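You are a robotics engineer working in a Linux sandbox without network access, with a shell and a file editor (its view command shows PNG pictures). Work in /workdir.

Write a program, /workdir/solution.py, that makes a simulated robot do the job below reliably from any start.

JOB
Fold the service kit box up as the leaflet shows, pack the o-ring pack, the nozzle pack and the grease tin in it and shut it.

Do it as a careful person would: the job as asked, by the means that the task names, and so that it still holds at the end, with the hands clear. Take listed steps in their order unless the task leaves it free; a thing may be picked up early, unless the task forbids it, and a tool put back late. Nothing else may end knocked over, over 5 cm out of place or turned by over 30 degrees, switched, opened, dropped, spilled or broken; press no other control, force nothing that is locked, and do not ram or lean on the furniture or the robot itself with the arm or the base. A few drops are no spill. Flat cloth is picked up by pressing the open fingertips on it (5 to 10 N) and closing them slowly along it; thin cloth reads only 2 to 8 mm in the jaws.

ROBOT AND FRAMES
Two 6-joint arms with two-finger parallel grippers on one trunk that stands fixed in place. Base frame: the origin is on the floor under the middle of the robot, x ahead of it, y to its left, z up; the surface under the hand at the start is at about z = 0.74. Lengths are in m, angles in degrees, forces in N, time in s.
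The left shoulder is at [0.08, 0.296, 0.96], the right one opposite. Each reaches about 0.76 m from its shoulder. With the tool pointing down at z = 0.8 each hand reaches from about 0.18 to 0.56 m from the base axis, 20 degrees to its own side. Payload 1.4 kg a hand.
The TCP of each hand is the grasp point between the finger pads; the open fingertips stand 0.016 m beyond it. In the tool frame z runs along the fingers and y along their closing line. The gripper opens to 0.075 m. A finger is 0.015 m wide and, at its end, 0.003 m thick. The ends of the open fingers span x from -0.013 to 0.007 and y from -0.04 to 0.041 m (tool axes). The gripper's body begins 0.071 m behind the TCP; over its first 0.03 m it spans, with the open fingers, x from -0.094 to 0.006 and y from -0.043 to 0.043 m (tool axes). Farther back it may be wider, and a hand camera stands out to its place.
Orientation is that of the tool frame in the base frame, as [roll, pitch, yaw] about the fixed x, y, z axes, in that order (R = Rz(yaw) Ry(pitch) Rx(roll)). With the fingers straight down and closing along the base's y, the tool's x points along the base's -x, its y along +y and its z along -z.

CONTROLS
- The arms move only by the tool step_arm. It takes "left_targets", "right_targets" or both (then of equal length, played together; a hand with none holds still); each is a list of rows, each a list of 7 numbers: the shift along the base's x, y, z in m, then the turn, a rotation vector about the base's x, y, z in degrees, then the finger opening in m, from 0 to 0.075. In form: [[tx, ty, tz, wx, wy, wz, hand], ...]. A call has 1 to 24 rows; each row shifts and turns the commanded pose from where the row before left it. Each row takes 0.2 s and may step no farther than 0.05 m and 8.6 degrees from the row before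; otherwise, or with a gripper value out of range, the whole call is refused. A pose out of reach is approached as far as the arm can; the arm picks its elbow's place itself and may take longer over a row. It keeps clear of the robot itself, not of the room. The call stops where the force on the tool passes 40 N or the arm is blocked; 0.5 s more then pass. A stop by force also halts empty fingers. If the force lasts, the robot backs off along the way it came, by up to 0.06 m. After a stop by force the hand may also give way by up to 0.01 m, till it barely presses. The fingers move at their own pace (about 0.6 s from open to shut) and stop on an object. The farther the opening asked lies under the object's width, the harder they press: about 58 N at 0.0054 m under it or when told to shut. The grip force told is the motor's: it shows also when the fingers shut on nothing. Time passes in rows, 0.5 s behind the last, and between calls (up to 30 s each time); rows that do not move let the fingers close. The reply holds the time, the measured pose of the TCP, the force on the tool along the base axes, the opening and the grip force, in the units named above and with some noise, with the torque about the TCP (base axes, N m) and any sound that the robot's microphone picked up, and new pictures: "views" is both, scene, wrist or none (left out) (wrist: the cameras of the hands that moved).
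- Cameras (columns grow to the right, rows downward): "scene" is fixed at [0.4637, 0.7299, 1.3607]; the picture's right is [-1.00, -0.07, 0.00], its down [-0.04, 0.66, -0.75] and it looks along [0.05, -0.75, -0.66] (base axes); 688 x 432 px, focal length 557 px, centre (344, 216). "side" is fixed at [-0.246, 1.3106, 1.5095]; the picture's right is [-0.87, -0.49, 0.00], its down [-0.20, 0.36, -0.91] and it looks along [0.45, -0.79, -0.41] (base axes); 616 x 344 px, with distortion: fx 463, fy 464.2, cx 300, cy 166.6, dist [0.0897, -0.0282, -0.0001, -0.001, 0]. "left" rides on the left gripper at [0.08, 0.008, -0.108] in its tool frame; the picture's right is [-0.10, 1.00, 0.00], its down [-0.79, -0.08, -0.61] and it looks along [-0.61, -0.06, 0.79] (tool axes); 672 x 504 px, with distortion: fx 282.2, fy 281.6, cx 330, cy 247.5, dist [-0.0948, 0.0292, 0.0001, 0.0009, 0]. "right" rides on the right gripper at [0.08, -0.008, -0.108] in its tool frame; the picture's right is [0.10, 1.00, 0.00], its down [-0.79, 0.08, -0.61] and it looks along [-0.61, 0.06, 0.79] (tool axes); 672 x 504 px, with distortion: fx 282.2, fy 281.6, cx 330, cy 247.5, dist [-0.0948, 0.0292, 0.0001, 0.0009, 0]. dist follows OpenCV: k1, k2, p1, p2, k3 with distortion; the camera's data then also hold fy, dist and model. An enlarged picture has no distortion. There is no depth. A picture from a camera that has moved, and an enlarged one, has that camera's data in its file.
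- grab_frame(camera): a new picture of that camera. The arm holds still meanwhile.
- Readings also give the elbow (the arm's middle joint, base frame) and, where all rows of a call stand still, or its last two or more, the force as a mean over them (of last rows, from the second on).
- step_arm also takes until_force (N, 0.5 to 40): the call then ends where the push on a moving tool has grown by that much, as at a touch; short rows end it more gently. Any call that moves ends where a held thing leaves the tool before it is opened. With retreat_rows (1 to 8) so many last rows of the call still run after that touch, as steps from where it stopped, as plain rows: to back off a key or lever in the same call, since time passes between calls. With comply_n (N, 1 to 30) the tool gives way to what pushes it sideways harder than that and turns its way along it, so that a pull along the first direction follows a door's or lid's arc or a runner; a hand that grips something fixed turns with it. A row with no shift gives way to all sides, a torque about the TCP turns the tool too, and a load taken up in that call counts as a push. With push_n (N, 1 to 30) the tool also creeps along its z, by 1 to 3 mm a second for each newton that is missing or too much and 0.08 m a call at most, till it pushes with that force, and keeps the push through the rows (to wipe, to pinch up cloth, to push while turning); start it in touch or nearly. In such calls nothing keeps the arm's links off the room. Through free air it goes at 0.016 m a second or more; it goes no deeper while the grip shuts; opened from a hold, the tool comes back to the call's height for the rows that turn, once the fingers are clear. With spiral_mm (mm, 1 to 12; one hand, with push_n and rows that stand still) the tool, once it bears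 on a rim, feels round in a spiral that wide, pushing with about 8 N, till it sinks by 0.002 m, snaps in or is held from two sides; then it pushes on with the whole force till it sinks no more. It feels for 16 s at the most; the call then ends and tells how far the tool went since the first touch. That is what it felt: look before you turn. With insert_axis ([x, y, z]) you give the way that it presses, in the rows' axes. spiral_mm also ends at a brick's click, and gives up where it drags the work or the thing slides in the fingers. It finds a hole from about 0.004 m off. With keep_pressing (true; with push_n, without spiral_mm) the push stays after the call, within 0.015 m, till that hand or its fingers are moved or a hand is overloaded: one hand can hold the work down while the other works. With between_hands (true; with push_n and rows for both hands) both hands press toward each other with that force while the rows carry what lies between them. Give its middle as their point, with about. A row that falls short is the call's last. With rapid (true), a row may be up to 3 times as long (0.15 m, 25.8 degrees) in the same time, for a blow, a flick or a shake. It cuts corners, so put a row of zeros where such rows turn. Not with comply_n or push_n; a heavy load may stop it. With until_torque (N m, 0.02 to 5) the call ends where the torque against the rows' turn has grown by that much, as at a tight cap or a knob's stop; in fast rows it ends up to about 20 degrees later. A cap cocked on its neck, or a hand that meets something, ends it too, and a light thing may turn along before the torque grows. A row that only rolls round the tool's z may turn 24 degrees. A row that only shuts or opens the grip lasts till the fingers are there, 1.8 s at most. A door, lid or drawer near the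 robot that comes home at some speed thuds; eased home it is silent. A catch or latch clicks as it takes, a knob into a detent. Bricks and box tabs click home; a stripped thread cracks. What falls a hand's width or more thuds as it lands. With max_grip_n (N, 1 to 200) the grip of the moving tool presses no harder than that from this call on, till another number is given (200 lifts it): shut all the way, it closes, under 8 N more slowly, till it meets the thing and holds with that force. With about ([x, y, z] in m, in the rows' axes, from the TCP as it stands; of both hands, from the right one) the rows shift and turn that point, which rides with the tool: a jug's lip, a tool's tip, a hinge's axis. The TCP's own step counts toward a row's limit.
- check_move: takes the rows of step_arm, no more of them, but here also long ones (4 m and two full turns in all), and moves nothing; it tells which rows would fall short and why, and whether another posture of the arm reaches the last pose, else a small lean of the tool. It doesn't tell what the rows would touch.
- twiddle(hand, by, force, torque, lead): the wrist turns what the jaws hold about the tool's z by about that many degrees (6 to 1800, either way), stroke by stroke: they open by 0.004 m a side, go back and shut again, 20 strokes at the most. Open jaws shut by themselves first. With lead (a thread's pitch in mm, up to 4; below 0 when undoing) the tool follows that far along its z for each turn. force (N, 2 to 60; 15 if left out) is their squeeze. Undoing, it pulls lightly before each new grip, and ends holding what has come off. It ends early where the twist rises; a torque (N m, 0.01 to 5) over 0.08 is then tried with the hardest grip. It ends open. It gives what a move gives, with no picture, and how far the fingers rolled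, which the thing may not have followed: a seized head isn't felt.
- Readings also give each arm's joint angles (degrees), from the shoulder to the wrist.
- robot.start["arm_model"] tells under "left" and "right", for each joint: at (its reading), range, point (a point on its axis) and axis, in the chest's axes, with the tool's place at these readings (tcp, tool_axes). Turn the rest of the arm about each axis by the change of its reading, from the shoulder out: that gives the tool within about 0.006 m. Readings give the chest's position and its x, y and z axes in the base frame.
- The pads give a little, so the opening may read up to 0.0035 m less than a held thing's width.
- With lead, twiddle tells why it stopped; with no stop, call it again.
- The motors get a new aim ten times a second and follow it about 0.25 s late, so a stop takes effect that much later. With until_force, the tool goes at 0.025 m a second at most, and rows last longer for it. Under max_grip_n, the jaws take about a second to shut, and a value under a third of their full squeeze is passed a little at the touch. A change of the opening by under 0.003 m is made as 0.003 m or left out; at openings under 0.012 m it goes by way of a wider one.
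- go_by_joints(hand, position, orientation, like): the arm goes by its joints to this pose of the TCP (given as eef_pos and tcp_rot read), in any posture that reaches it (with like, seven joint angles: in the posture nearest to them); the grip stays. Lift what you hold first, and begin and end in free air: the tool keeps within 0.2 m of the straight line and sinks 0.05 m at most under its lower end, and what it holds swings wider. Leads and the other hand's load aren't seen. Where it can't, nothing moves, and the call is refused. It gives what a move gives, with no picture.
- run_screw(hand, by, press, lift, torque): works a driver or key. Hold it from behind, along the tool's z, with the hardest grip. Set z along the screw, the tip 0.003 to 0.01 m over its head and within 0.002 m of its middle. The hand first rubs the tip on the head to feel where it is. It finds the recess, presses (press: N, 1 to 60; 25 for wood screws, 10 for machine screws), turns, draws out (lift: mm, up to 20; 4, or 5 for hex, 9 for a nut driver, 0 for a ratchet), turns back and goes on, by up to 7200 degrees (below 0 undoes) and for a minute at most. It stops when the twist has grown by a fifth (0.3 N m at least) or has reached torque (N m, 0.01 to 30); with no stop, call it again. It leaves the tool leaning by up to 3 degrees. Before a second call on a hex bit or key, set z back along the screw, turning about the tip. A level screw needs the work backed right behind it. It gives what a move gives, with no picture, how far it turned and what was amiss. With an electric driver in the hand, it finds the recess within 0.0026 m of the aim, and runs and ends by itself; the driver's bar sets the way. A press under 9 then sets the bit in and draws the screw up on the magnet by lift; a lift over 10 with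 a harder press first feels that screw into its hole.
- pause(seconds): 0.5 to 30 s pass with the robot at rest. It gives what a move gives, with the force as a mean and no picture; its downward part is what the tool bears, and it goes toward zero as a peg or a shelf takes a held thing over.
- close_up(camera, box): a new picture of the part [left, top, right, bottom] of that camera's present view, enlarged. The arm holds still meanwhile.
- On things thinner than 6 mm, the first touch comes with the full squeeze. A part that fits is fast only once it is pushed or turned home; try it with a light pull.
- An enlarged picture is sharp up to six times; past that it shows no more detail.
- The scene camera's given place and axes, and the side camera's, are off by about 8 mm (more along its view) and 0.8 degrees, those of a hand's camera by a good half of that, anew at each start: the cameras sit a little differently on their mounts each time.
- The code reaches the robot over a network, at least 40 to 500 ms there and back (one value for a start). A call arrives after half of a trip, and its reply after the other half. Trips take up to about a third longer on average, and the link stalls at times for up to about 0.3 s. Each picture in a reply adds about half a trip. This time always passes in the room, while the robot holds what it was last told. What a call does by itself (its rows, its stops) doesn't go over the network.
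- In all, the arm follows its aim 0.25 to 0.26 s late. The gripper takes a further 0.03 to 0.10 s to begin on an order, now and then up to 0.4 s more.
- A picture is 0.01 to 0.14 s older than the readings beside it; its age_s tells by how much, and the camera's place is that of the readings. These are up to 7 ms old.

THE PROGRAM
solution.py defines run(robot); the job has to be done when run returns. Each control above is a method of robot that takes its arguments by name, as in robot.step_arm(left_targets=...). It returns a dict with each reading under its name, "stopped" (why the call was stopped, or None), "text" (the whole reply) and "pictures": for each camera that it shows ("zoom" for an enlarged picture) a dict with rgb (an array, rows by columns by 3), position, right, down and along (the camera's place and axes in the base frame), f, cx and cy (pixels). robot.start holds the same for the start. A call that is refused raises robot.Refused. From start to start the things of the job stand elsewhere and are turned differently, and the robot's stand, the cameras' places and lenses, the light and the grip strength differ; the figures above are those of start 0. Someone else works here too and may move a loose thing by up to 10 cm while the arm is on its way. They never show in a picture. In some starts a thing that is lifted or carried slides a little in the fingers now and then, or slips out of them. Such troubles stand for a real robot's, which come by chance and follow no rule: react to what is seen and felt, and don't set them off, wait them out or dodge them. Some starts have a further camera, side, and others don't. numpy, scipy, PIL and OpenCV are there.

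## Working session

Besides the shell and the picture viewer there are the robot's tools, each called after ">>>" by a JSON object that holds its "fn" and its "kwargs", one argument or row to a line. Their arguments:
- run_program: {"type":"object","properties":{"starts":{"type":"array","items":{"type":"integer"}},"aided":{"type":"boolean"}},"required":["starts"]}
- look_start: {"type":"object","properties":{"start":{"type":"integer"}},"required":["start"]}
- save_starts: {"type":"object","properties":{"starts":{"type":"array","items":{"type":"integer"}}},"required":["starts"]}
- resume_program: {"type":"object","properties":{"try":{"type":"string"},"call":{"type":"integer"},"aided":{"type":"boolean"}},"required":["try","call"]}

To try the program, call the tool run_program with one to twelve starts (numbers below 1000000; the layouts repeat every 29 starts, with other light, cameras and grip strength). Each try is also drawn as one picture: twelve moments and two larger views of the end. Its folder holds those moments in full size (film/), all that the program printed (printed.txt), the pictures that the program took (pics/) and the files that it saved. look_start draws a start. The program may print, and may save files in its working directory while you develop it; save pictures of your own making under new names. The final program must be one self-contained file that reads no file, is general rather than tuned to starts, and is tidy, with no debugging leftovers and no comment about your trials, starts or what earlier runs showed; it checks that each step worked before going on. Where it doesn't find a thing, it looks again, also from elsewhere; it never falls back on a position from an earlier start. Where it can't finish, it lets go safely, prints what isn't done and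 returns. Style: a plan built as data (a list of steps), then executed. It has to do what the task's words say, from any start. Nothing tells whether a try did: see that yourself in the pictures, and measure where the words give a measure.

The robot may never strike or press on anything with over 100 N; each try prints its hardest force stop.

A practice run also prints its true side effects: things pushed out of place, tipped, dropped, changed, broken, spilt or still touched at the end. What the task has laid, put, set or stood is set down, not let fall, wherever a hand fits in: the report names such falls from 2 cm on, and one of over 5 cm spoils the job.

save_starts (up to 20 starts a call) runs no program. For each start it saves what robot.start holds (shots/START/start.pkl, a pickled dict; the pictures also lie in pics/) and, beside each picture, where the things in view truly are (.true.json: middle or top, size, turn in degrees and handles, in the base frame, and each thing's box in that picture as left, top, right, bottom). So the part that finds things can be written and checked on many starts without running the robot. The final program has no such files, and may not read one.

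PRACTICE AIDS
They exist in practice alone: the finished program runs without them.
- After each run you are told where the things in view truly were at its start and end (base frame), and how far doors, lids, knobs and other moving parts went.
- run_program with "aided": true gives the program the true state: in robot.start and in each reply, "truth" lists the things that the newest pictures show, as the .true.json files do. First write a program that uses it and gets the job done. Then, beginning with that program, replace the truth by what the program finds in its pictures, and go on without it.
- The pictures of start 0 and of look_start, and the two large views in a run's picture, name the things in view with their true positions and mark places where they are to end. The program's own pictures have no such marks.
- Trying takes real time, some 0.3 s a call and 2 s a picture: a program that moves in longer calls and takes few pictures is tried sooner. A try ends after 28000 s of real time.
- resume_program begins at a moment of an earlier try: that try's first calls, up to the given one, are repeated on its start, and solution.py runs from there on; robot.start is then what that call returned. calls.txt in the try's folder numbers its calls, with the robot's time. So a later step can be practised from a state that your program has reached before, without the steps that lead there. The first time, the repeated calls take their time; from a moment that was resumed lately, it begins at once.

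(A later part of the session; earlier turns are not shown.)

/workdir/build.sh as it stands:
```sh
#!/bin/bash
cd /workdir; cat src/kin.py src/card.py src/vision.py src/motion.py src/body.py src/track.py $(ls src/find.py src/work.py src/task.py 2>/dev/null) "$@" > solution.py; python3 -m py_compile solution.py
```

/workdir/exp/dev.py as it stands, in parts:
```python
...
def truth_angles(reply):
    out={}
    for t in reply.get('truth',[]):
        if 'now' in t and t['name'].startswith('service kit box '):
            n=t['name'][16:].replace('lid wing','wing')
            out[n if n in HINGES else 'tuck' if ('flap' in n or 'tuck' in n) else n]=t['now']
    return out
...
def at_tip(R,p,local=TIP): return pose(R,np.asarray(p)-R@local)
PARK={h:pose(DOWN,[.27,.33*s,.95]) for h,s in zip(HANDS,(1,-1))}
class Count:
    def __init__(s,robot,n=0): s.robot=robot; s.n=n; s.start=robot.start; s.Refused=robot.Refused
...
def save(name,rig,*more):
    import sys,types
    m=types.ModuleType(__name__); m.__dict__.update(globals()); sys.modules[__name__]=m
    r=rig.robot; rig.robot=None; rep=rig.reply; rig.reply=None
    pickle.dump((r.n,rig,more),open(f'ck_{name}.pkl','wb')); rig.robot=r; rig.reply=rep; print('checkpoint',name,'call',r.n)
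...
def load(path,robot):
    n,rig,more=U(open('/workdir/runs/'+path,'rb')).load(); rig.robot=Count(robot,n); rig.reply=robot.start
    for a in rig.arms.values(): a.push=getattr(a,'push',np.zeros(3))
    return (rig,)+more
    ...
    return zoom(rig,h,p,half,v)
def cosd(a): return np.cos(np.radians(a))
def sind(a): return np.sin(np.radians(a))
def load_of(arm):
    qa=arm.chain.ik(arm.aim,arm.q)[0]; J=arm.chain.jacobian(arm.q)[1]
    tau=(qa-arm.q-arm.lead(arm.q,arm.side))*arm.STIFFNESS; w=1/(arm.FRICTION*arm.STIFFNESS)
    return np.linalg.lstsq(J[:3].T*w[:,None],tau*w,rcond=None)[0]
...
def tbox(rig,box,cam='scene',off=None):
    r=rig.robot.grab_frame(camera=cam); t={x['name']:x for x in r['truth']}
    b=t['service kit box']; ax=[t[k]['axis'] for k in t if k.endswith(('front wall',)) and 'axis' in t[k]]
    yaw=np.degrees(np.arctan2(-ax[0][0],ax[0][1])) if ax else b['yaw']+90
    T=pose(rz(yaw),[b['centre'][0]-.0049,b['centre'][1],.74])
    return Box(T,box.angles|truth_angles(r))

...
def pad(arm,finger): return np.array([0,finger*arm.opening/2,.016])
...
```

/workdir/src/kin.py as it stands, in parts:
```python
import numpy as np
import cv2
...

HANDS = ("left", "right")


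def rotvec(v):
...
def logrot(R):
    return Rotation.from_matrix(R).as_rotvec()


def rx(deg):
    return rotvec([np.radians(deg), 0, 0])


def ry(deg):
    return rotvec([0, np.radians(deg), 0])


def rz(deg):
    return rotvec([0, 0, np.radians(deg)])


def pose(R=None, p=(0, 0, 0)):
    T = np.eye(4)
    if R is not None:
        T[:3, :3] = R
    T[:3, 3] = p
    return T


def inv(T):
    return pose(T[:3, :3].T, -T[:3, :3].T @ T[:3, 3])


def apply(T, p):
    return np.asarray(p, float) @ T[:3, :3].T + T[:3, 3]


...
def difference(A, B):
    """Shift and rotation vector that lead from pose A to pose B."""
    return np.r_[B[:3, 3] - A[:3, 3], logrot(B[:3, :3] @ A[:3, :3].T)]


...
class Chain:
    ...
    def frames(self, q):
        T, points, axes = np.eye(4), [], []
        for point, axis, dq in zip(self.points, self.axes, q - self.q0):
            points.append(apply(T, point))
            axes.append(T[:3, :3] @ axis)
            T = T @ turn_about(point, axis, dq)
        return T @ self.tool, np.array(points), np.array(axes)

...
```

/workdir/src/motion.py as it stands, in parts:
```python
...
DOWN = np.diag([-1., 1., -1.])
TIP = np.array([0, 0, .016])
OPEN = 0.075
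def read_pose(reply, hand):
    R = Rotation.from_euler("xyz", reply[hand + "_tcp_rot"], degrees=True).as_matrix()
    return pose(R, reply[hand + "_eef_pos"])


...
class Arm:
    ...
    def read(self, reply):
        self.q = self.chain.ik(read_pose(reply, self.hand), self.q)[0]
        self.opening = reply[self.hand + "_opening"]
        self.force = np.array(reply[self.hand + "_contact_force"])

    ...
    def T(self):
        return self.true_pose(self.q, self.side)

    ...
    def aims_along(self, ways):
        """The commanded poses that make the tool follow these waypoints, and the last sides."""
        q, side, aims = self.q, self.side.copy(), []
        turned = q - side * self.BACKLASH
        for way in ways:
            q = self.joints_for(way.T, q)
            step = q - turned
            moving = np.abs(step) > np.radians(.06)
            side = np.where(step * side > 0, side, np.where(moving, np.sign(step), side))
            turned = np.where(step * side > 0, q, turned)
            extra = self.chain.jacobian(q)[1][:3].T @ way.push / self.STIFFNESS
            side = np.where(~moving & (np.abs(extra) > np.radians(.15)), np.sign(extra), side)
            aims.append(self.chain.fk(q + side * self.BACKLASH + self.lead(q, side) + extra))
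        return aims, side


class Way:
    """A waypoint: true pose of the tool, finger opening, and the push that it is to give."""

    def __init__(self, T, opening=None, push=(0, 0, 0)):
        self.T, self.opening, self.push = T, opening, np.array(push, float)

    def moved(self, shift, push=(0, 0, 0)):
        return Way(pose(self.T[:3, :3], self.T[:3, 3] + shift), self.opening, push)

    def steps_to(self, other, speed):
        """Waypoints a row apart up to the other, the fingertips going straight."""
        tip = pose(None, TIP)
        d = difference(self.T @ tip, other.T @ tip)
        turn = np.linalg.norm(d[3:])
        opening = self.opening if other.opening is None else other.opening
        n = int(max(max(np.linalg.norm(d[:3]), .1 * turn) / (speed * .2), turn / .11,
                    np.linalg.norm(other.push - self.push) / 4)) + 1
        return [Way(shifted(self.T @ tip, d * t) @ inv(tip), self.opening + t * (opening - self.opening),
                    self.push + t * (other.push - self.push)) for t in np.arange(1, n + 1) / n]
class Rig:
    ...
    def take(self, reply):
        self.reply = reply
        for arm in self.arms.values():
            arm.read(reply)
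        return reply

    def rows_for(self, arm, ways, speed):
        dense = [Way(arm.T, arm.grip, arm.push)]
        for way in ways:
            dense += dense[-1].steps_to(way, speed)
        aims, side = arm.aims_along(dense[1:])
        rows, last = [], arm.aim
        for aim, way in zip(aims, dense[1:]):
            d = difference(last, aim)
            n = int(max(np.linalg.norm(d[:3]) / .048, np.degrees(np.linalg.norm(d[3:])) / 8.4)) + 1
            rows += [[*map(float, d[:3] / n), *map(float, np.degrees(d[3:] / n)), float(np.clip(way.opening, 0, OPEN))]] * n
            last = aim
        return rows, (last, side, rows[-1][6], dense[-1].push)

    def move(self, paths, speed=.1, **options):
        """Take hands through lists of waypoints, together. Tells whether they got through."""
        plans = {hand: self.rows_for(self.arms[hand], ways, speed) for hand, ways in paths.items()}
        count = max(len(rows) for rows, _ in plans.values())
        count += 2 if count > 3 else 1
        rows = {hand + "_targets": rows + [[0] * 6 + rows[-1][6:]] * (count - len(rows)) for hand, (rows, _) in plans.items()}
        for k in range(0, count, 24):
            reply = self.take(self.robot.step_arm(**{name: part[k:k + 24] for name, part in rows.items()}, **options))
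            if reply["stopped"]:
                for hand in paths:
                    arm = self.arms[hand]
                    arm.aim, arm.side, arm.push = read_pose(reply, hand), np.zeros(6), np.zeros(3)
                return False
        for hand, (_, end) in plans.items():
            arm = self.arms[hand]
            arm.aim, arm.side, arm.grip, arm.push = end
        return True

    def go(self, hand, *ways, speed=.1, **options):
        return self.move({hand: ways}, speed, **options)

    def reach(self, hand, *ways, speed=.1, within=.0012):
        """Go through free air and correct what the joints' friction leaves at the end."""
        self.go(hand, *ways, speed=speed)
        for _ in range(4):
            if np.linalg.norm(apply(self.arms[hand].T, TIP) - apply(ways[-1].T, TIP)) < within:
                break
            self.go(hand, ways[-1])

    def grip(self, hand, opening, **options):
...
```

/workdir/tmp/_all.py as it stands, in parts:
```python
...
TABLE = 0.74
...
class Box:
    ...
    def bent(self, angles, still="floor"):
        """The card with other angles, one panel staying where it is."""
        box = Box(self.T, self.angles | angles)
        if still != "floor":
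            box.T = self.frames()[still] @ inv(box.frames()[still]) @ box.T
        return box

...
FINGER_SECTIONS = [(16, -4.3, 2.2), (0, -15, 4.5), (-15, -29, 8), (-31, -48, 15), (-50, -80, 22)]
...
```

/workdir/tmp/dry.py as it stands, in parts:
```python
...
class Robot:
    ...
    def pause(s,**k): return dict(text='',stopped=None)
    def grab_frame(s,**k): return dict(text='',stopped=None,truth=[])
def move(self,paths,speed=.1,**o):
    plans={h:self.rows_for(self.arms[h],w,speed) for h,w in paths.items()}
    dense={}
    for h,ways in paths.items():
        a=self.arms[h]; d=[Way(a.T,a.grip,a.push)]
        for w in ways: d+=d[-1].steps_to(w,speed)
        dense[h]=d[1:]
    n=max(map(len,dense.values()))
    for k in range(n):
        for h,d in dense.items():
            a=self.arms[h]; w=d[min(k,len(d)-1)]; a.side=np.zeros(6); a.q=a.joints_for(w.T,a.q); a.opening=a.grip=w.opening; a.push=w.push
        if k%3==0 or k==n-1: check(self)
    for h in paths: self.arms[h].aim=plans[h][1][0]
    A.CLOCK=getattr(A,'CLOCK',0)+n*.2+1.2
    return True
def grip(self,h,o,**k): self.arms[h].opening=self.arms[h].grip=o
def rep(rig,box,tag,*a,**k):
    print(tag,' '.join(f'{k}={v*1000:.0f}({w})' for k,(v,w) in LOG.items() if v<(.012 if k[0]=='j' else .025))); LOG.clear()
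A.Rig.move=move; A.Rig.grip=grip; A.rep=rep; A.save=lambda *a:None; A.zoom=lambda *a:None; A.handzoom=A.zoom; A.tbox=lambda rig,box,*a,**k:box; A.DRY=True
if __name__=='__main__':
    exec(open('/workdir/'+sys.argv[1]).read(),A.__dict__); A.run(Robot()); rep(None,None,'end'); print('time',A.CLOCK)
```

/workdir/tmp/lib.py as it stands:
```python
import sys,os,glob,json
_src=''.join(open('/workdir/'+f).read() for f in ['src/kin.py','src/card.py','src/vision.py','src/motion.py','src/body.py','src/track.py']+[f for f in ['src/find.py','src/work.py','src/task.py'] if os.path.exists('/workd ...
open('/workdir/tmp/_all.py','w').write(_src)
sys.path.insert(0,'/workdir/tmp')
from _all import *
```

>>> {"fn": "resume_program", "kwargs": {
  "try": "024_start2",
  "call": 83,
  "aided": true
}}

```text
start 2: the program ran to its end; ended at 213 s after 36 calls; force stops 0; side effects: none; picture: runs/025_start2/film.png
truly, at the start (base frame, m): service kit box middle [0.372, -0.001, 0.741], turned -94.0 degrees; o-ring pack middle [0.488, 0.232, 0.749], turned -163.0 degrees; service kit box inside top [0.374, -0.001, 0.743], turned -94.0 degrees; nozzle pack middle [0.469, -0.18, 0.749], turned 25.0 degrees; grease tin middle [0.334, -0.26, 0.749], turned -130.0 degrees; service kit box right front ear middle [0.27, -0.103, 0.741], turned to -0.0 degrees (shut 90.0, open 0.0); service kit box left front ear middle [0.286, 0.115, 0.741], turned to -0.0 degrees (shut 90.0, open 0.0); service kit box right side middle [0.364, -0.11, 0.741], turned to 0.0 degrees (shut 90.0, open 0.0); service kit box left side middle [0.38, 0.108, 0.741], turned to 0.0 degrees (shut 90.0, open 0.0); service kit box front wall middle [0.281, 0.006, 0.741], turned to -0.0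 degrees (shut 90.0, open 0.0); service kit box wall top middle [0.255, 0.008, 0.741], turned to -0.0 degrees (shut 90.0, open 0.0); service kit box inner wall middle [0.23, 0.01, 0.741], turned to 0.0 degrees (shut 90.0, open 0.0); service kit box left back ear middle [0.471, 0.101, 0.741], turned to 0.0 degrees (shut 90.0, open 0.0); service kit box right back ear middle [0.455, -0.116, 0.741], turned to 0.0 degrees (shut 90.0, open 0.0); service kit box back wall middle [0.464, -0.008, 0.741], turned to -0.0 degrees (shut 90.0, open 0.0); service kit box left lid wing middle [0.56, 0.084, 0.741], turned to 0.0 degrees (shut 90.0, open 0.0)
truly, at the end (base frame, m): service kit box middle [0.364, -0.04, 0.742], turned -95.0 degrees; o-ring pack middle [0.488, 0.232, 0.749], turned -163.0 degrees; service kit box inside top [0.366, -0.04, 0.743], turned -95.0 degrees; nozzle pack middle [0.464, -0.192, 0.749], turned 16.0 degrees; grease tin middle [0.334, -0.26, 0.749], turned -130.0 degrees; service kit box right front ear middle [0.263, -0.124, 0.763], turned to -0.9 degrees (shut 90.0, open 0.0); service kit box right side middle [0.357, -0.131, 0.764], turned to 77.1 degrees (shut 90.0, open 0.0); adjusting knob middle [0.405, -0.57, 0.853], turned -90.0 degrees; folded work t-shirt middle [0.378, 0.553, 0.769], turned -89.0 degrees; folded work t-shirt middle [0.385, 0.556, 0.749], turned -91.0 degrees; service kit box right back ear middle [0.448, -0.139, 0.763], turned to -0.8 degrees (shut 90.0, open 0.0); service kit box left front ear middle [0.279, 0.076, 0.746], turned to 0.4 degrees (shut 90.0, open 0.0); service kit box left side middle [0.373, 0.069, 0.746], turned to 10.3 degrees (shut 90.0, open 0.0); service kit box front wall middle [0.273,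 -0.032, 0.742], turned to 0.3 degrees (shut 90.0, open 0.0); service kit box wall top middle [0.247, -0.03, 0.742], turned to -0.0 degrees (shut 90.0, open 0.0); service kit box inner wall middle [0.222, -0.028, 0.742], turned to -0.0 degrees (shut 90.0, open 0.0)
truly, parts that move: service kit box right front ear turns from 90 (shut) to 0 (open) degrees: -0 at the start, -6.9 to 0.4 on the way, -0.9 at the end; service kit box left front ear turns from 90 (shut) to 0 (open) degrees: -0 at the start, -0 to 0.5 on the way, 0.4 at the end; service kit box right side turns from 90 (shut) to 0 (open) degrees: 0 at the start, 0 to 139.5 on the way, 77.1 at the end; service kit box left side turns from 90 (shut) to 0 (open) degrees: 0 at the start, 0 to 13.3 on the way, 10.3 at the end; service kit box front wall turns from 90 (shut) to 0 (open) degrees: -0 at the start, -0 to 1 on the way, 0.3 at the end; service kit box wall top turns from 90 (shut) to 0 (open) degrees: -0 at the start, -0 to -0 on the way, -0 at the end; service kit box inner wall turns from 90 (shut) to 0 (open) degrees: 0 at the start, 0 to 0 on the way, -0 at the end; service kit box left back ear turns from 90 (shut) to 0 (open) degrees: 0 at the start, 0 to 0.8 on the way, 0.7 at the end
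50 [  -4.4 -105.9   28.3] z[ 53.8  52.2 -66.2] F[ 1.1  1.9 -1. ] o2.1 right side=51.2 right wing=1.4 left side=1.1 box[ 2.2 -4.2 13. ] -95.0 t0
42 [  -5.5 -107.3   24.3] z[ 53.7  61.1 -58.2] F[-0.3 -0.2  1.3] o2.1 right side=47.5 right wing=1.3 left side=1.1 box[ 1.1 -3.3 17. ] -95.0 t5
35 [  -2.1 -107.    24.6] z[ 54.4  67.7 -49.6] F[-0.6 -0.7  1.3] o2.1 right side=40.4 right wing=1.4 left side=1.1 box[ 5. -2. 19.] -95.0 t5
under [  0.9 108.9   6.7] z[  0.2 -79.  -61.3] F[-0.2  0.3  0.2] o72.9 right side=40.4 left side=1.1 box[ 5. -1. 21.] -95.0 t5
laid [  1.5 111.8   5.4] z[  0.5 -78.4 -62.1] F[-0.1 -0.8  0.1] o72.9 left side=1.1 right side=77.6 box[ 5.9  0.1 10. ] -94.0 t5
shut [  0.9 104.4  15.5] z[ -0.1 -79.1 -61.2] F[ 0.2 -0.3 -0.4] o2.8 left side=9.2 right side=77.4 box[  7.7 -24.9   5. ] -93.0 t2
  call 101 ['stopped in row 13 (left hand): the held thing left the tool; the commanded pose is now the']
50 [ -1.7 101.9  16.2] z[ -0.2 -63.8 -77. ] F[-0.  -0.1  0.5] o0.0 left side=13.3 right side=77.2 box[  5.2 -44.1   2. ] -94.0 t0
regrip [ -2.9 106.6  11. ] z[ 54.1 -53.9 -64.6] F[-1.1  1.5  1.6] o16.1 left side=13.3 right side=77.2 box[  5.2 -44.1   2. ] -94.0 t0
141 [-0.8 63.7  9. ] z[ 54.3  64.1 -54.2] F[ 0.3  0.4 -1.4] o0.0 left side=5.4 right side=77.2 box[  6.3 -46.    2. ] -94.0 t0
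82 [-1.7 91.4 21.6] z[ 54.3 -10.8 -83.3] F[-0.2 -0.1  0.5] o0.0 left side=10.3 right side=77.1 box[ -0.2 -39.5   2. ] -95.0 t0
done [-125.8  359.7  193.6] z[  -0.    -0.1 -100. ] F[-0.2 -0.1 -1.4] o74.7 right side=77.1 left side=10.3 box[ -0.2 -39.5   2. ] -95.0 t0
checkpoint sides call 119
```

```bash
cd /workdir; cat tmp/mont.py; ls runs/025_start2/pics | grep png | tr '\n' ' '; sed -n 84,104p runs/025_start2/calls.txt | tr '\n' ';'
```

```text
import sys, numpy as np
from PIL import Image, ImageDraw
# usage: mont.py out cols scale files...
out,cols,scale=sys.argv[1],int(sys.argv[2]),float(sys.argv[3])
ims=[]
for f in sys.argv[4:]:
    rot=f.endswith('@'); f=f.rstrip('@')
    im=Image.open(f).convert('RGB')
    if rot: im=im.rotate(180)
    im=im.resize((int(im.width*scale),int(im.height*scale)),Image.LANCZOS)
    ImageDraw.Draw(im).text((3,3),f.split('/')[-1][:-4],fill=(0,255,255))
    ims.append(im)
w=max(i.width for i in ims);h=max(i.height for i in ims)
rows=(len(ims)+cols-1)//cols
W=Image.new('RGB',(w*cols,h*rows))
for k,i in enumerate(ims): W.paste(i,((k%cols)*w,(k//cols)*h))
W.save(out)
107_scene.png 109_scene.png 111_scene.png 113_scene.png 116_scene.png 121_scene.png 125_scene.png 128_scene.png 135_scene.png 140_scene.png 142_scene.png 145_scene.png 84 145.0 s step_arm;85 145.1 s grab_frame;86 146.3 s step_arm;87 146.4 s grab_frame;88 147.7 s step_arm;89 147.8 s grab_frame;90 152.7 s step_arm;91 153.7 s step_arm;92 153.8 s grab_frame;93 156.5 s step_arm;94 157.7 s step_arm;95 162.4 s step_arm;96 162.5 s grab_frame;97 164.8 s step_arm;98 165.8 s step_arm;99 167.0 s step_arm;100 167.1 s grab_frame;101 170.9 s step_arm;102 174.1 s step_arm;103 174.2 s grab_frame;104 175.5 s step_arm;
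```

```bash
cd /workdir; P=runs/025_start2/pics; python3 tmp/mont.py tmp/a.png 2 1 $P/113_scene.png $P/116_scene.png $P/121_scene.png $P/125_scene.png
```

```text
(no output)
```

View /workdir/tmp/a.png

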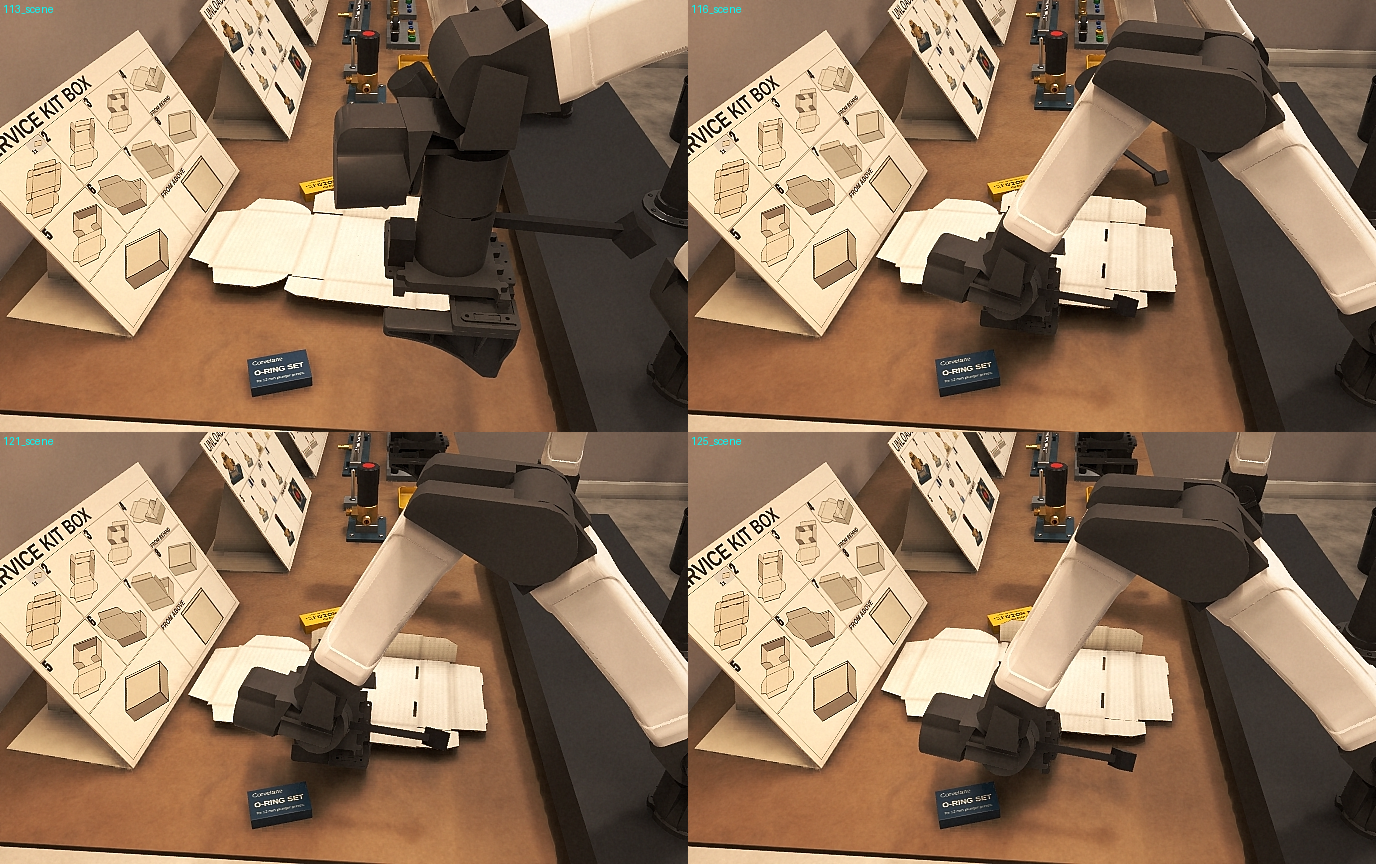

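```bash
cd /workdir; python3 - <<'E'
s=open('src/motion.py').read()
a=s.index("    def rows_for(self"); b=s.index("    def go(self")
s=s[:a]+'''    def move(self, paths, speed=.1, **options):
        """Take hands through lists of waypoints, together. Tells whether they got through.

        Card that slides out from between open fingers ends a call too; the move then goes on.
        """
        paths = {hand: self.arms[hand].steps_along(ways, speed) for hand, ways in paths.items()}
        while True:
            plans = {hand: self.arms[hand].rows_along(ways) for hand, ways in paths.items()}
            count = max(len(rows) for rows, _ in plans.values())
            count += 2 if count > 3 else 1
            rows = {hand + "_targets": rows + [[0] * 6 + rows[-1][6:]] * (count - len(rows)) for hand, (rows, _) in plans.items()}
            for k in range(0, count, 24):
                reply = self.take(self.robot.step_arm(**{name: part[k:k + 24] for name, part in rows.items()}, **options))
                if reply["stopped"]:
                    break
            else:
                for hand, (_, end) in plans.items():
                    arm = self.arms[hand]
                    arm.aim, arm.side, arm.grip, arm.push = end
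                return True
            for hand in paths:
                arm = self.arms[hand]
                arm.aim, arm.side, arm.push = read_pose(reply, hand), np.zeros(6), np.zeros(3)
            if "left the tool" not in reply["stopped"] or all(self.arms[hand].grip == 0 for hand in paths):
                return False
            row = k + int(re.search(r"row (\\d+)", reply["text"]).group(1))
            paths = {hand: ways[min(row, len(ways)) - 1:] for hand, ways in paths.items()}

'''+s[b:]
s=s.replace('''        return aims, side


class Way''','''        return aims, side

    def steps_along(self, ways, speed):
        steps = [Way(self.T, self.grip, self.push)]
        for way in ways:
            steps += steps[-1].steps_to(way, speed)
        return steps[1:]

    def rows_along(self, steps):
        """The rows of step_arm for these steps, and the state that they leave the arm in."""
        aims, side = self.aims_along(steps)
        rows, last = [], self.aim
        for aim, way in zip(aims, steps):
            d = difference(last, aim)
            n = int(max(np.linalg.norm(d[:3]) / .048, np.degrees(np.linalg.norm(d[3:])) / 8.4)) + 1
            rows += [[*map(float, d[:3] / n), *map(float, np.degrees(d[3:] / n)), float(np.clip(way.opening, 0, OPEN))]] * n
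            last = aim
        return rows, (last, side, rows[-1][6], steps[-1].push)


class Way''')
open('src/motion.py','w').write(s)
s=open('src/kin.py').read()
s=s.replace("import numpy as np","import re\n\nimport numpy as np",1).replace('''def pose(R=None''','''def cosd(deg):
    return np.cos(np.radians(deg))


def sind(deg):
    return np.sin(np.radians(deg))


def pose(R=None''').replace('HANDS = ("left", "right")','HANDS = ("left", "right")\nSIGN = {"left": 1, "right": -1}\nOTHER = {"left": "right", "right": "left"}')
open('src/kin.py','w').write(s)
s=open('tmp/dry.py').read()
a=s.index("    plans={h:self.rows_for"); b=s.index("    n=max(map")
s=s[:a]+"    dense={h:self.arms[h].steps_along(w,speed) for h,w in paths.items()}\n    plans={h:self.arms[h].rows_along(w) for h,w in dense.items()}\n"+s[b:]
s=s.replace("A.DRY=True","A.DRY=True\nif hasattr(A,'Folder'): A.Folder.look=lambda self,*a,**k:None")
open('tmp/dry.py','w').write(s)
s=open('exp/dev.py').read()
s=s.replace("def cosd(a): return np.cos(np.radians(a))\ndef sind(a): return np.sin(np.radians(a))\n","").replace("PARK={h:pose(DOWN,[.27,.33*s,.95]) for h,s in zip(HANDS,(1,-1))}\n","")
s+='''
def tlook(self,tag=None):
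    b=tbox(self.rig,self.box); self.box=b
    if tag: print(tag,f'box{b.T[:2,3]*1000} {np.degrees(logrot(b.T[:3,:3])[2]):.1f}',short(b.angles))
def short(a): return ' '.join(''.join(w[0] for w in k.split()).upper().replace('LW','Lw').replace('RW','Rw')+f'={v:.0f}' for k,v in a.items() if abs(v)>2.5)
def say(self,tag,h=None,finger=0,cam='scene'):
    if globals().get('DRY'): return rep(None,None,tag)
    r=self.rig.robot.grab_frame(camera=cam); out=tag; box=self.box
    if h:
        a=self.rig.arms[h]; out+=f' {apply(inv(box.T)@a.T,pad(a,finger))*1000} F{box.T[:3,:3].T@load_of(a)} o{a.opening*1000:.1f}'
    b=[t for t in r['truth'] if t['name']=='service kit box']
    print(out,short(truth_angles(r)),f"box{apply(inv(box.T),b[0]['centre'])*1000-[4.9,0,1.5]} {b[0]['yaw']+90:.0f} t{b[0].get('tilt')}" if b else '')
Folder.look=tlook; Folder.say=say
'''
open('exp/dev.py','w').write(s)
E
cat > src/work.py <<'E'


# ---------------------------------------------------------------- folding

PARK = {hand: pose(DOWN, [.27, .33 * s, .95]) for hand, s in SIGN.items()}
UP = np.array([0, 0, 1.])


def leaning(roll=0, pitch=0, yaw=0):
    """Tool axes: fingers down, then pointing to the left by roll and ahead by pitch."""
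    return rx(roll) @ ry(-pitch) @ rz(yaw) @ DOWN


class Folder:
    """The moves that fold the card. Places are in mm on the flat blank or in the box frame."""

    def __init__(self, rig, box):
        self.rig, self.arms, self.box = rig, rig.arms, box

    def way(self, R, point, opening, finger=0, push=(0, 0, 0), frame=None):
        """Waypoint with one fingertip (finger = 1 or -1 along the tool's y) or their middle at a point."""
        frame = self.box.T if frame is None else frame
        tip = TIP + [0, finger * opening / 2, 0]
        return Way(frame @ pose(R, np.divide(point, 1000) - R @ tip), opening, self.box.T[:3, :3] @ push)

    def tip(self, hand, finger=0):
        arm = self.arms[hand]
        return apply(inv(self.box.T) @ arm.T, TIP + [0, finger * arm.opening / 2, 0]) * 1000

    def wait(self, seconds):
        self.rig.take(self.rig.robot.pause(seconds=seconds))

    def rise(self, hand, height):
        """Waypoints that take a hand straight up till its fingertips are that high above the table."""
        arm = self.arms[hand]
        here = Way(arm.T, arm.grip)
        return [here, here.moved(UP * max(TABLE + height - apply(arm.T, TIP)[2], 0))]

    def approach(self, hand, way, height=.075, within=.0012):
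        """Go over the box to a waypoint, and down to it."""
        above = way.moved(UP * max(TABLE + height - apply(way.T, TIP)[2], 0))
        self.rig.go(hand, *self.rise(hand, height), above, speed=.2)
        self.rig.reach(hand, way, speed=.08, within=within)

    def park(self, hand):
        self.rig.go(hand, *self.rise(hand, .09), Way(PARK[hand], OPEN), speed=.2)

    def hold(self, hand, x, y, lean=30, force=18, opening=.07):
        """Pin the card to the table with both fingertips, one behind the other."""
        R = leaning(-SIGN[hand] * lean, 0, -SIGN[hand] * 90)
        touch = 3 + 6.5 * sind(lean)
        self.approach(hand, self.way(R, (x, y, touch + 9), opening), within=.002)
        self.rig.go(hand, self.way(R, (x, y, touch - 2), opening), self.way(R, (x, y, touch), opening, push=-force * UP), speed=.02)

    def let_go(self, hand):
        self.rig.go(hand, *self.rise(hand, .02), speed=.04)

    # The sides. A flap that lies flat gives a finger no way under it. So it is pinned, and the
    # rest of the blank is tilted about its crease, after which it stands up a little.

    def tilt_by_edge(self, hand):
        """Lift the edge of this hand's side with a fingertip, while the other side is pinned."""
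        s, opening, span = SIGN[hand], .06, 218.3

        def on_edge(angle, push, out=0, up=0):
            R = leaning(s * (.45 * angle - 6), .25 * angle)
            point = (0, s * (span * cosd(angle) - 86.5 + out), span * sind(angle) + up)
            return self.way(R, point, opening, s, (0, -s * push * cosd(angle), -push * sind(angle) - 2 * (angle + up == 0)))

        self.approach(hand, on_edge(0, 0, 5, 8))
        self.rig.go(hand, on_edge(0, 0, 5, .1), on_edge(0, 0, 5), on_edge(0, 1), on_edge(0, 6), speed=.02)
        self.rig.go(hand, *[on_edge(a, 6) for a in range(5, 51, 5)], speed=.07)
        self.wait(8)
        self.rig.go(hand, *[on_edge(a, 4) for a in range(45, 14, -5)], on_edge(10, 0), on_edge(10, 0, 15, 1), speed=.07)

    def on_side(self, hand, angles, radius, pitch, opening=0., press=0, still="floor"):
        """Waypoint in line with this hand's side wall, the card being bent to these angles."""
        s = SIGN[hand]
        frame = self.box.bent(angles, still).frames()[hand + " side"]
        return self.way(leaning(-s * 90, pitch), (0, s * (86.5 + radius), 1.5), opening, 0, -press * UP, frame)

    def swing_side(self, hand, start, end, radius, pitch, press=0):
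        angles = np.linspace(start, end, int(abs(end - start) / 9) + 2)[1:]
        return self.rig.go(hand, *[self.on_side(hand, {hand + " side": a}, radius, pitch, 0., press) for a in angles], speed=.08)

    def take_side(self, hand):
        """Slide a finger under a side that stands up a little, grip it and raise it."""
        s, side, opening = SIGN[hand], hand + " side", .014
        angle = self.box.angles[side]
        slope = max(38, angle)
        R = leaning(s * (slope - 90))
        edge = np.array([0, s * (86.5 + 45.3 * cosd(angle)), 45.3 * sind(angle)])
        depth = min((edge[2] + 1.5 - 4) / sind(slope) + 2, 20)
        under = edge + R[:, 2] * depth
        under[2] = max(under[2] - 2, 4)
        self.approach(hand, self.way(R, (0, edge[1] + s * 8, under[2]), opening, s))
        self.rig.go(hand, self.way(R, under, opening, s), speed=.02)
        radius = 45.3 - depth
        self.rig.go(hand, self.on_side(hand, {side: slope}, radius, 0, opening), speed=.03)
        self.rig.grip(hand, 0.)
        self.swing_side(hand, slope, 105, radius, 0, 2)
        self.swing_side(hand, 105, 50, radius, 0)
        self.box.angles[side] = 50
        return radius

    def tilt_by_side(self, hand, radius):
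        """Tilt the blank by the side that this hand grips, while the other side is pinned."""
        far = OTHER[hand] + " side"
        up = [self.on_side(hand, {far: a}, radius, 0, still=far) for a in range(0, 57, 7)]
        self.rig.go(hand, *up[1:], speed=.08)
        self.wait(8)
        self.rig.go(hand, *up[:1:-1], speed=.08)
        self.let_go(OTHER[hand])
        self.rig.go(hand, up[0], speed=.08)

    def set_side(self, hand):
        """Bend a raised side well over, so that it springs back to upright."""
        side, radius, pitch = hand + " side", 22, 33
        angle = self.box.angles[side]
        self.rig.grip(hand, .016)
        self.rig.reach(hand, self.on_side(hand, {}, radius, pitch, .016))
        self.rig.grip(hand, 0.)
        self.swing_side(hand, angle, 141, radius, pitch, 3)
        self.wait(20)
        self.swing_side(hand, 141, 83, radius, pitch)
        self.box.angles[side] = 83
        self.rig.grip(hand, .02)
        self.rig.go(hand, self.on_side(hand, {}, 60, pitch, .02))

    def set_ear(self, hand, end, over):
        """Sweep an ear round with one finger, and pinch it toward the side wall with the other."""
        s, e = SIGN[hand], {"front": -1, "back": 1}[end]
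        hinge = np.array([e * 65.7, s * 86.5])
        section = np.array([(x, -s * y, 0) for x in (-14, 6.5) for y in (0, 4.3)])

        def behind(angle, push):
            R = leaning(0, 12 * (e > 0), s * (e < 0) * np.interp(angle, (0, 80), (-30, 0)))
            along, ahead = np.array([e * cosd(angle), -s * sind(angle)]), np.array([-e * sind(angle), -s * cosd(angle)])
            corners = (section @ R.T)[:, :2]
            corner = corners[(corners @ ahead).argmax()]
            radius = 38 - (corners @ along).mean() - np.interp(angle, (90, 130), (0, 8))
            point = hinge + along * radius - ahead * (1.5 + corner @ ahead)
            gap = np.interp(angle, (95, 130), (75, 88.5 - s * point[1]))
            return self.way(R, (*point, 27), min(gap, 75) / 1000, -s, (*ahead * push, 0))

        lean = 45 / np.tan(np.radians(self.box.angles[hand + " side"]))
        start = behind(0, 0).moved(self.box.T[:3, 1] * s * (max(lean, 0) + 7) / 1000)
        self.approach(hand, start, within=.002)
        self.rig.go(hand, *[behind(a, np.interp(a, (0, 20, 100, 130), (0, 1.5, 1, 0))) for a in np.linspace(0, over, 17)], speed=.05)
        self.wait(15)
        self.say("pinched", hand, -s)
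        self.rig.go(hand, *[behind(a, 0) for a in np.linspace(over, 72, 9)[1:]], speed=.06)
E
cat > exp/e18.py <<'E'
def run(robot):
    rig,box=load('010_start2/ck_cal.pkl',robot); f=Folder(rig,box)
    f.hold('right',0,-112,20); f.say('hold','right')
    f.tilt_by_edge('left'); f.let_go('right'); f.park('right'); f.say('tilted'); f.box.angles['right side']=15; f.look('look')
    f.park('left')
    r=f.take_side('right'); f.say(f'taken {r:.1f}','right')
    f.hold('left',0,112,20); f.say('hold','left')
    f.tilt_by_side('right',r); f.say('tilted','right'); f.park('left')
    f.set_side('right'); f.park('right'); f.say('set'); f.box.angles['left side']=20; f.look('look')
    r=f.take_side('left'); f.say(f'taken {r:.1f}','left'); f.set_side('left'); f.park('left'); f.say('set'); f.look('look')
    save('sides',rig,f.box)
    f.hold('right',0,-55); f.say('hold','right')
    for end in ('front','back'):
        f.set_ear('left',end,155); f.say(end)
    f.park('left'); f.let_go('right'); f.park('right'); f.look('look')
    save('ears',rig,f.box)
E
cd tmp; python3 dry.py exp/e18.py; cd ..; ./build.sh exp/dev.py exp/e18.py
```

```text
hold Traceback (most recent call last):
  File "/workdir/tmp/dry.py", line 50, in <module>
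    exec(open('/workdir/'+sys.argv[1]).read(),A.__dict__); A.run(Robot()); rep(None,None,'end'); print('time',A.CLOCK)
                                                           ~~~~~^^^^^^^^^
  File "<string>", line 4, in run
  File "/workdir/tmp/_all.py", line 762, in tilt_by_edge
    self.wait(8)
    ~~~~~~~~~^^^
  File "/workdir/tmp/_all.py", line 720, in wait
    self.rig.take(self.rig.robot.pause(seconds=seconds))
    ~~~~~~~~~~~~~^^^^^^^^^^^^^^^^^^^^^^^^^^^^^^^^^^^^^^^
  File "/workdir/tmp/_all.py", line 384, in take
    arm.read(reply)
    ~~~~~~~~^^^^^^^
  File "/workdir/tmp/_all.py", line 287, in read
    self.q = self.chain.ik(read_pose(reply, self.hand), self.q)[0]
                           ~~~~~~~~~^^^^^^^^^^^^^^^^^^
  File "/workdir/tmp/_all.py", line 254, in read_pose
    R = Rotation.from_euler("xyz", reply[hand + "_tcp_rot"], degrees=True).as_matrix()
                                   ~~~~~^^^^^^^^^^^^^^^^^^^
KeyError: 'left_tcp_rot'
```

```bash
cd /workdir; sed -i 's/^A.Rig.move=move;/A.Rig.take=lambda s,r:r; A.Rig.move=move;/' tmp/dry.py; cd tmp; python3 dry.py exp/e18.py; cd ..; ./build.sh exp/dev.py exp/e18.py
```

```text
hold 
tilted arms=22(f-/wrist) joint left=11(4)
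taken 28.3 table=24(rightrail)
hold Traceback (most recent call last):
  File "/workdir/tmp/dry.py", line 50, in <module>
    exec(open('/workdir/'+sys.argv[1]).read(),A.__dict__); A.run(Robot()); rep(None,None,'end'); print('time',A.CLOCK)
                                                           ~~~~~^^^^^^^^^
  File "<string>", line 8, in run
  File "/workdir/tmp/_all.py", line 799, in tilt_by_side
    self.rig.go(hand, *up[1:], speed=.08)
    ~~~~~~~~~~~^^^^^^^^^^^^^^^^^^^^^^^^^^
  File "/workdir/tmp/_all.py", line 416, in go
    return self.move({hand: ways}, speed, **options)
           ~~~~~~~~~^^^^^^^^^^^^^^^^^^^^^^^^^^^^^^^^
  File "/workdir/tmp/dry.py", line 35, in move
    plans={h:self.arms[h].rows_along(w) for h,w in dense.items()}
             ~~~~~~~~~~~~~~~~~~~~~~~^^^
  File "/workdir/tmp/_all.py", line 341, in rows_along
    aims, side = self.aims_along(steps)
                 ~~~~~~~~~~~~~~~^^^^^^^
  File "/workdir/tmp/_all.py", line 323, in aims_along
    q = self.joints_for(way.T, q)
  File "/workdir/tmp/_all.py", line 307, in joints_for
    raise Unreachable(f"{self.hand} hand at {T[:3, 3].round(3)}, joints {np.degrees(q).round()}")
_all.Unreachable: right hand at [ 0.4 -0.   0.9], joints [40. 50. 49. 87. 94. 42.]
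```

```bash
cd /workdir; python3 - <<'E'
s=open('src/work.py').read()
s=s.replace('''self.on_side(hand, {far: a}, radius, 0, still=far)''','''self.on_side(hand, {far: a, hand + " side": 50 - .4 * a}, radius, 0, still=far)''')
open('src/work.py','w').write(s)
E
cd tmp; python3 dry.py exp/e18.py 2>&1 | tail -22; cd ..; ./build.sh exp/dev.py exp/e18.py
```

```text
hold 
tilted arms=22(f-/wrist) joint left=11(4)
taken 28.3 table=24(rightrail)
hold 
tilted 
set table=20(rightrail)
taken 25.3 table=24(leftrail)
set table=20(leftrail)
hold 
pinched arms=18(rail/f+)
front arms=19(rail/f+)
pinched arms=16(rail/f-)
back arms=17(rail/f-)
end 
time 178.5999999999999
```

>>> {"fn": "resume_program", "kwargs": {
  "try": "010_start2",
  "call": 33,
  "aided": true
}}

```text
start 2: the program ran to its end; ended at 346 s after 106 calls; force stops 0; side effects: none; picture: runs/026_start2/film.png
truly, at the start (base frame, m): service kit box middle [0.372, -0.001, 0.741], turned -94.0 degrees; o-ring pack middle [0.488, 0.232, 0.749], turned -163.0 degrees; service kit box inside top [0.374, -0.001, 0.743], turned -94.0 degrees; nozzle pack middle [0.469, -0.18, 0.749], turned 25.0 degrees; grease tin middle [0.334, -0.26, 0.749], turned -130.0 degrees; service kit box right front ear middle [0.27, -0.103, 0.741], turned to -0.0 degrees (shut 90.0, open 0.0); service kit box left front ear middle [0.286, 0.115, 0.741], turned to -0.0 degrees (shut 90.0, open 0.0); service kit box right side middle [0.364, -0.11, 0.741], turned to 0.0 degrees (shut 90.0, open 0.0); service kit box left side middle [0.38, 0.108, 0.741], turned to 0.0 degrees (shut 90.0, open 0.0); service kit box front wall middle [0.281, 0.006, 0.741], turned to -0.0 degrees (shut 90.0, open 0.0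); service kit box wall top middle [0.255, 0.008, 0.741], turned to -0.0 degrees (shut 90.0, open 0.0); service kit box inner wall middle [0.23, 0.01, 0.741], turned to 0.0 degrees (shut 90.0, open 0.0); service kit box left back ear middle [0.471, 0.101, 0.741], turned to 0.0 degrees (shut 90.0, open 0.0); service kit box right back ear middle [0.455, -0.116, 0.741], turned to 0.0 degrees (shut 90.0, open 0.0); service kit box back wall middle [0.464, -0.008, 0.741], turned to -0.0 degrees (shut 90.0, open 0.0); service kit box left lid wing middle [0.56, 0.084, 0.741], turned to 0.0 degrees (shut 90.0, open 0.0)
truly, at the end (base frame, m): service kit box middle [0.364, -0.01, 0.741], turned -95.0 degrees; o-ring pack middle [0.488, 0.232, 0.749], turned -163.0 degrees; service kit box inside top [0.366, -0.01, 0.743], turned -95.0 degrees; nozzle pack middle [0.469, -0.18, 0.749], turned 25.0 degrees; grease tin middle [0.334, -0.26, 0.749], turned -130.0 degrees; adjusting knob middle [0.405, -0.57, 0.853], turned -90.0 degrees; folded work t-shirt middle [0.378, 0.553, 0.769], turned -89.0 degrees; service kit box right front ear middle [0.262, -0.091, 0.764], turned to -0.9 degrees (shut 90.0, open 0.0); service kit box right side middle [0.356, -0.099, 0.764], turned to 82.5 degrees (shut 90.0, open 0.0); service kit box left front ear middle [0.278, 0.088, 0.764], turned to -1.2 degrees (shut 90.0, open 0.0); folded work t-shirt middle [0.385, 0.556, 0.749], turned -91.0 degrees; service kit box left side middle [0.372, 0.079, 0.764], turned to 83.2 degrees (shut 90.0, open 0.0); service kit box right back ear middle [0.447, -0.108, 0.764], turned to -0.9 degrees (shut 90.0, open 0.0); service kit box left back ear middle [0.463, 0.07, 0.764], turned to 1.0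 degrees (shut 90.0, open 0.0); service kit box front wall middle [0.273, -0.002, 0.742], turned to 0.1 degrees (shut 90.0, open 0.0); service kit box wall top middle [0.247, 0.0, 0.742], turned to -0.2 degrees (shut 90.0, open 0.0)
truly, parts that move: service kit box right front ear turns from 90 (shut) to 0 (open) degrees: -0 at the start, -6.8 to 0.1 on the way, -0.9 at the end; service kit box left front ear turns from 90 (shut) to 0 (open) degrees: -0 at the start, -7 to 1.4 on the way, -1.2 at the end; service kit box right side turns from 90 (shut) to 0 (open) degrees: 0 at the start, -0.1 to 139.5 on the way, 82.5 at the end; service kit box left side turns from 90 (shut) to 0 (open) degrees: 0 at the start, 0 to 139.6 on the way, 83.2 at the end; service kit box front wall turns from 90 (shut) to 0 (open) degrees: -0 at the start, -0 to 0.6 on the way, 0.1 at the end; service kit box wall top turns from 90 (shut) to 0 (open) degrees: -0 at the start, -0.4 to -0 on the way, -0.2 at the end; service kit box inner wall turns from 90 (shut) to 0 (open) degrees: 0 at the start, 0 to 0.5 on the way, 0.4 at the end; service kit box left back ear turns from 90 (shut) to 0 (open) degrees: 0 at the start, -7.3 to 1 on the way, 1 at the end
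hold [  -3.1 -114.4    3. ] F[ -0.1  -0.1 -17.4] o69.0  box[-0.  -0.  -0.5] -4 t0
tilted RS=8 box[ 0.4 -5.  -0.5] -5 t0
look box[367.1  -6. ] -4.6 RS=8
taken 36.6 [  -2.3 -110.8   31.3] F[ 0.1  1.1 -1.7] o1.8 RS=48 box[-0.3  4.4  0.5] -5 t0
hold [ -3.8 114.4   2.6] F[ -0.2   0.  -17.4] o69.0 RS=48 box[-0.4  5.4 -0.5] -5 t0
tilted [  -2.1 -108.8   31.6] F[ 0.3  1.  -2.5] o1.8 LS=12 RS=48 box[-0.5  6.4 -0.5] -5 t0
set RS=83 LS=12 box[-4.   0.1  0.5] -4 t0
look box[363.1  -6. ] -4.0 LS=12 RS=83
taken 32.7 [ -0.2 109.9  28.1] F[-0.2 -1.5 -1.7] o1.8 LS=50 RS=83 box[ 2.   0.5 -0.5] -4 t0
set RS=83 LS=83 box[-1.2  3.3  0.5] -4 t0
look box[362.1  -3. ] -4.0 LS=83 RS=83
checkpoint sides call 110
hold [ -4.8 -60.    3.2] F[  0.    0.2 -18.2] o71.8 RS=83 LS=83 box[-0.   0.3 -0.5] -4 t0
pinched [-57.   82.7  26.9] F[ 1.2 -2.2 -0.7] o19.3 RS=83 LS=103 box[ 0.3 -4.6 -0.5] -6 t0
front RS=83 LS=134 box[-1.6 -5.8 -0.5] -5 t0
pinched [42.1 78.4 26. ] F[-1.5 -1.4 -1. ] o19.3 RS=82 LS=102 box[-2.6 -5.9 -0.5] -5 t0
back RS=82 LS=125 box[-2.5 -6.9 -0.5] -5 t0
look box[359.1 -10. ] -5.1 LS=83 RS=82
checkpoint ears call 139
```

```bash
cd /workdir; python3 - <<'E'
s=open('src/work.py').read()
a=s.index("        section = np.array([(x, -s * y, 0)"); b=s.index("        self.wait(15)")
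s=s[:a]+'''        finger = np.array([(x, -s * y, z - 16) for z, flare, thick in FINGER_SECTIONS for x in (flare, 6.5) for y in (0, thick)])
        finger = np.vstack([np.linspace(a, b, 8) for a, b in zip(finger, finger[4:])])

        def behind(angle, push):
            def at(angles, values):
                return np.interp(angle, angles, values)

            R = leaning(-s * at((20, 50), (25, 0)), 12 * (e > 0), s * (e < 0) * at((30, 85), (-45, 0)))
            along, ahead = np.array([e * cosd(angle), -s * sind(angle)]), np.array([-e * sind(angle), -s * cosd(angle)])
            height = at((35, 80), (9, 27))
            corners = finger @ R.T
            front = (corners[corners[:, 2] + height < 43, :2] @ ahead).max()
            point = hinge + along * at((0, 90, 130), (44, 38, 33 + 3 * e)) - ahead * (1.5 + front)
            gap = at((40, 70, 95, 130), (0, 75, 75, 88.5 - s * point[1]))
            return self.way(R, (*point, height), min(gap, 75) / 1000, -s, (*ahead * push, 0))

        self.approach(hand, behind(0, 0).moved(self.box.T[:3, 1] * s * .009), within=.002)
        self.rig.go(hand, *[behind(a, np.interp(a, (0, 20, 40, 100, 130), (0, 2.5, 1, 1, 0))) for a in np.linspace(0, 40, 5)], speed=.05)
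        self.say("40", hand, -s)
        self.rig.go(hand, *[behind(a, np.interp(a, (0, 20, 40, 100, 130), (0, 2.5, 1, 1, 0))) for a in np.linspace(50, 90, 5)], speed=.05)
        self.say("90", hand, -s)
        self.rig.go(hand, *[behind(a, np.interp(a, (0, 20, 40, 100, 130), (0, 2.5, 1, 1, 0))) for a in np.linspace(100, over, 7)], speed=.05)
'''+s[b:]
s=s.replace("        self.wait(8)\n        self.rig.go(hand, *[on_edge","        self.say('top',hand,s)\n        self.wait(8)\n        self.rig.go(hand, *[on_edge")
s=s.replace("        self.wait(8)\n        self.rig.go(hand, *up[:1","        self.say('top',hand)\n        self.wait(8)\n        self.rig.go(hand, *up[:1")
open('src/work.py','w').write(s)
E
cat > exp/e19.py <<'E'
def run(robot):
    rig,box=load('026_start2/ck_sides.pkl',robot); f=Folder(rig,box)
    for h in HANDS:
        f.hold(OTHER[h],0,-55*SIGN[h]); f.say('hold',OTHER[h])
        for end in ('front','back'):
            f.set_ear(h,end,155); f.say(end)
        f.park(h); f.let_go(OTHER[h]); f.park(OTHER[h]); f.look('look')
    save('ears',rig,f.box)
E
cd tmp; python3 dry.py exp/e19.py 2>&1 | tail -22 | tr '\n' ';'; cd ..; ./build.sh exp/dev.py exp/e19.py
```

```text
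hold ;40 arms=9(rail/f+) board=13(leftcam);90 arms=4(rail/b+) board=12(leftcam);pinched arms=17(rail/f+);front arms=18(rail/f+) board=24(leftcam);40 arms=21(f-/b+) board=24(leftcam);90 arms=23(f-/b-);pinched arms=15(rail/f-);back arms=16(rail/f-);hold ;40 arms=9(f-/rail) board=-8(rightcam);90 arms=4(b-/rail) board=-7(rightcam);pinched arms=17(f-/rail);front arms=18(f-/rail) board=12(rightcam);40 arms=21(b-/f+) board=12(rightcam);90 arms=23(b+/f+);pinched arms=15(f+/rail);back arms=16(f+/rail);end ;time 106.40000000000008;
```

```bash
cd /workdir; sed -i 's/at((30, 85), (-45, 0))/at((30, 110), (-55, 0))/' src/work.py; cat > exp/e19.py <<'E'
def run(robot):
    rig,box=load('026_start2/ck_sides.pkl',robot); f=Folder(rig,box)
    for end,x in (('front',45),('back',-15)):
        for h in HANDS:
            f.hold(OTHER[h],x,-55*SIGN[h]); f.say('hold',OTHER[h])
            f.set_ear(h,end,155); f.say(end)
            f.park(h); f.let_go(OTHER[h]); f.park(OTHER[h]); f.look('look')
    save('ears',rig,f.box)
E
cd tmp; python3 dry.py exp/e19.py 2>&1 | tail -22 | tr '\n' ';'; cd ..; ./build.sh exp/dev.py exp/e19.py
```

```text
hold ;40 ;90 arms=2(b-/b+);pinched arms=14(b-/b+);front arms=2(b-/b+);hold arms=6(b-/b+);40 board=3(rightcam);90 arms=2(b-/b+) board=5(rightcam);pinched arms=14(b-/b+);front arms=2(b-/b+) board=23(rightcam);hold arms=6(b-/b+) board=23(rightcam);40 ;90 arms=23(f-/b-);pinched arms=15(rail/f-);back arms=16(rail/f-);hold ;40 ;90 arms=23(b+/f+);pinched arms=15(f+/rail);back arms=16(f+/rail);end ;time 149.60000000000002;
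```

```bash
cd /workdir; sed -i "s/('front',45)/('front',95)/" exp/e19.py; cd tmp; python3 dry.py exp/e19.py 2>&1 | tail -22 | tr '\n' ';'; cd ..; ./build.sh exp/dev.py exp/e19.py
```

```text
hold ;40 ;90 ;pinched arms=16(f-/b+);front arms=14(f-/b+);hold ;40 board=3(rightcam);90 board=5(rightcam);pinched arms=16(b-/f+);front arms=14(b-/f+) board=23(rightcam);hold board=23(rightcam);40 ;90 arms=23(f-/b-);pinched arms=15(rail/f-);back arms=16(rail/f-);hold ;40 ;90 arms=23(b+/f+);pinched arms=15(f+/rail);back arms=16(f+/rail);end ;time 149.60000000000002;
```

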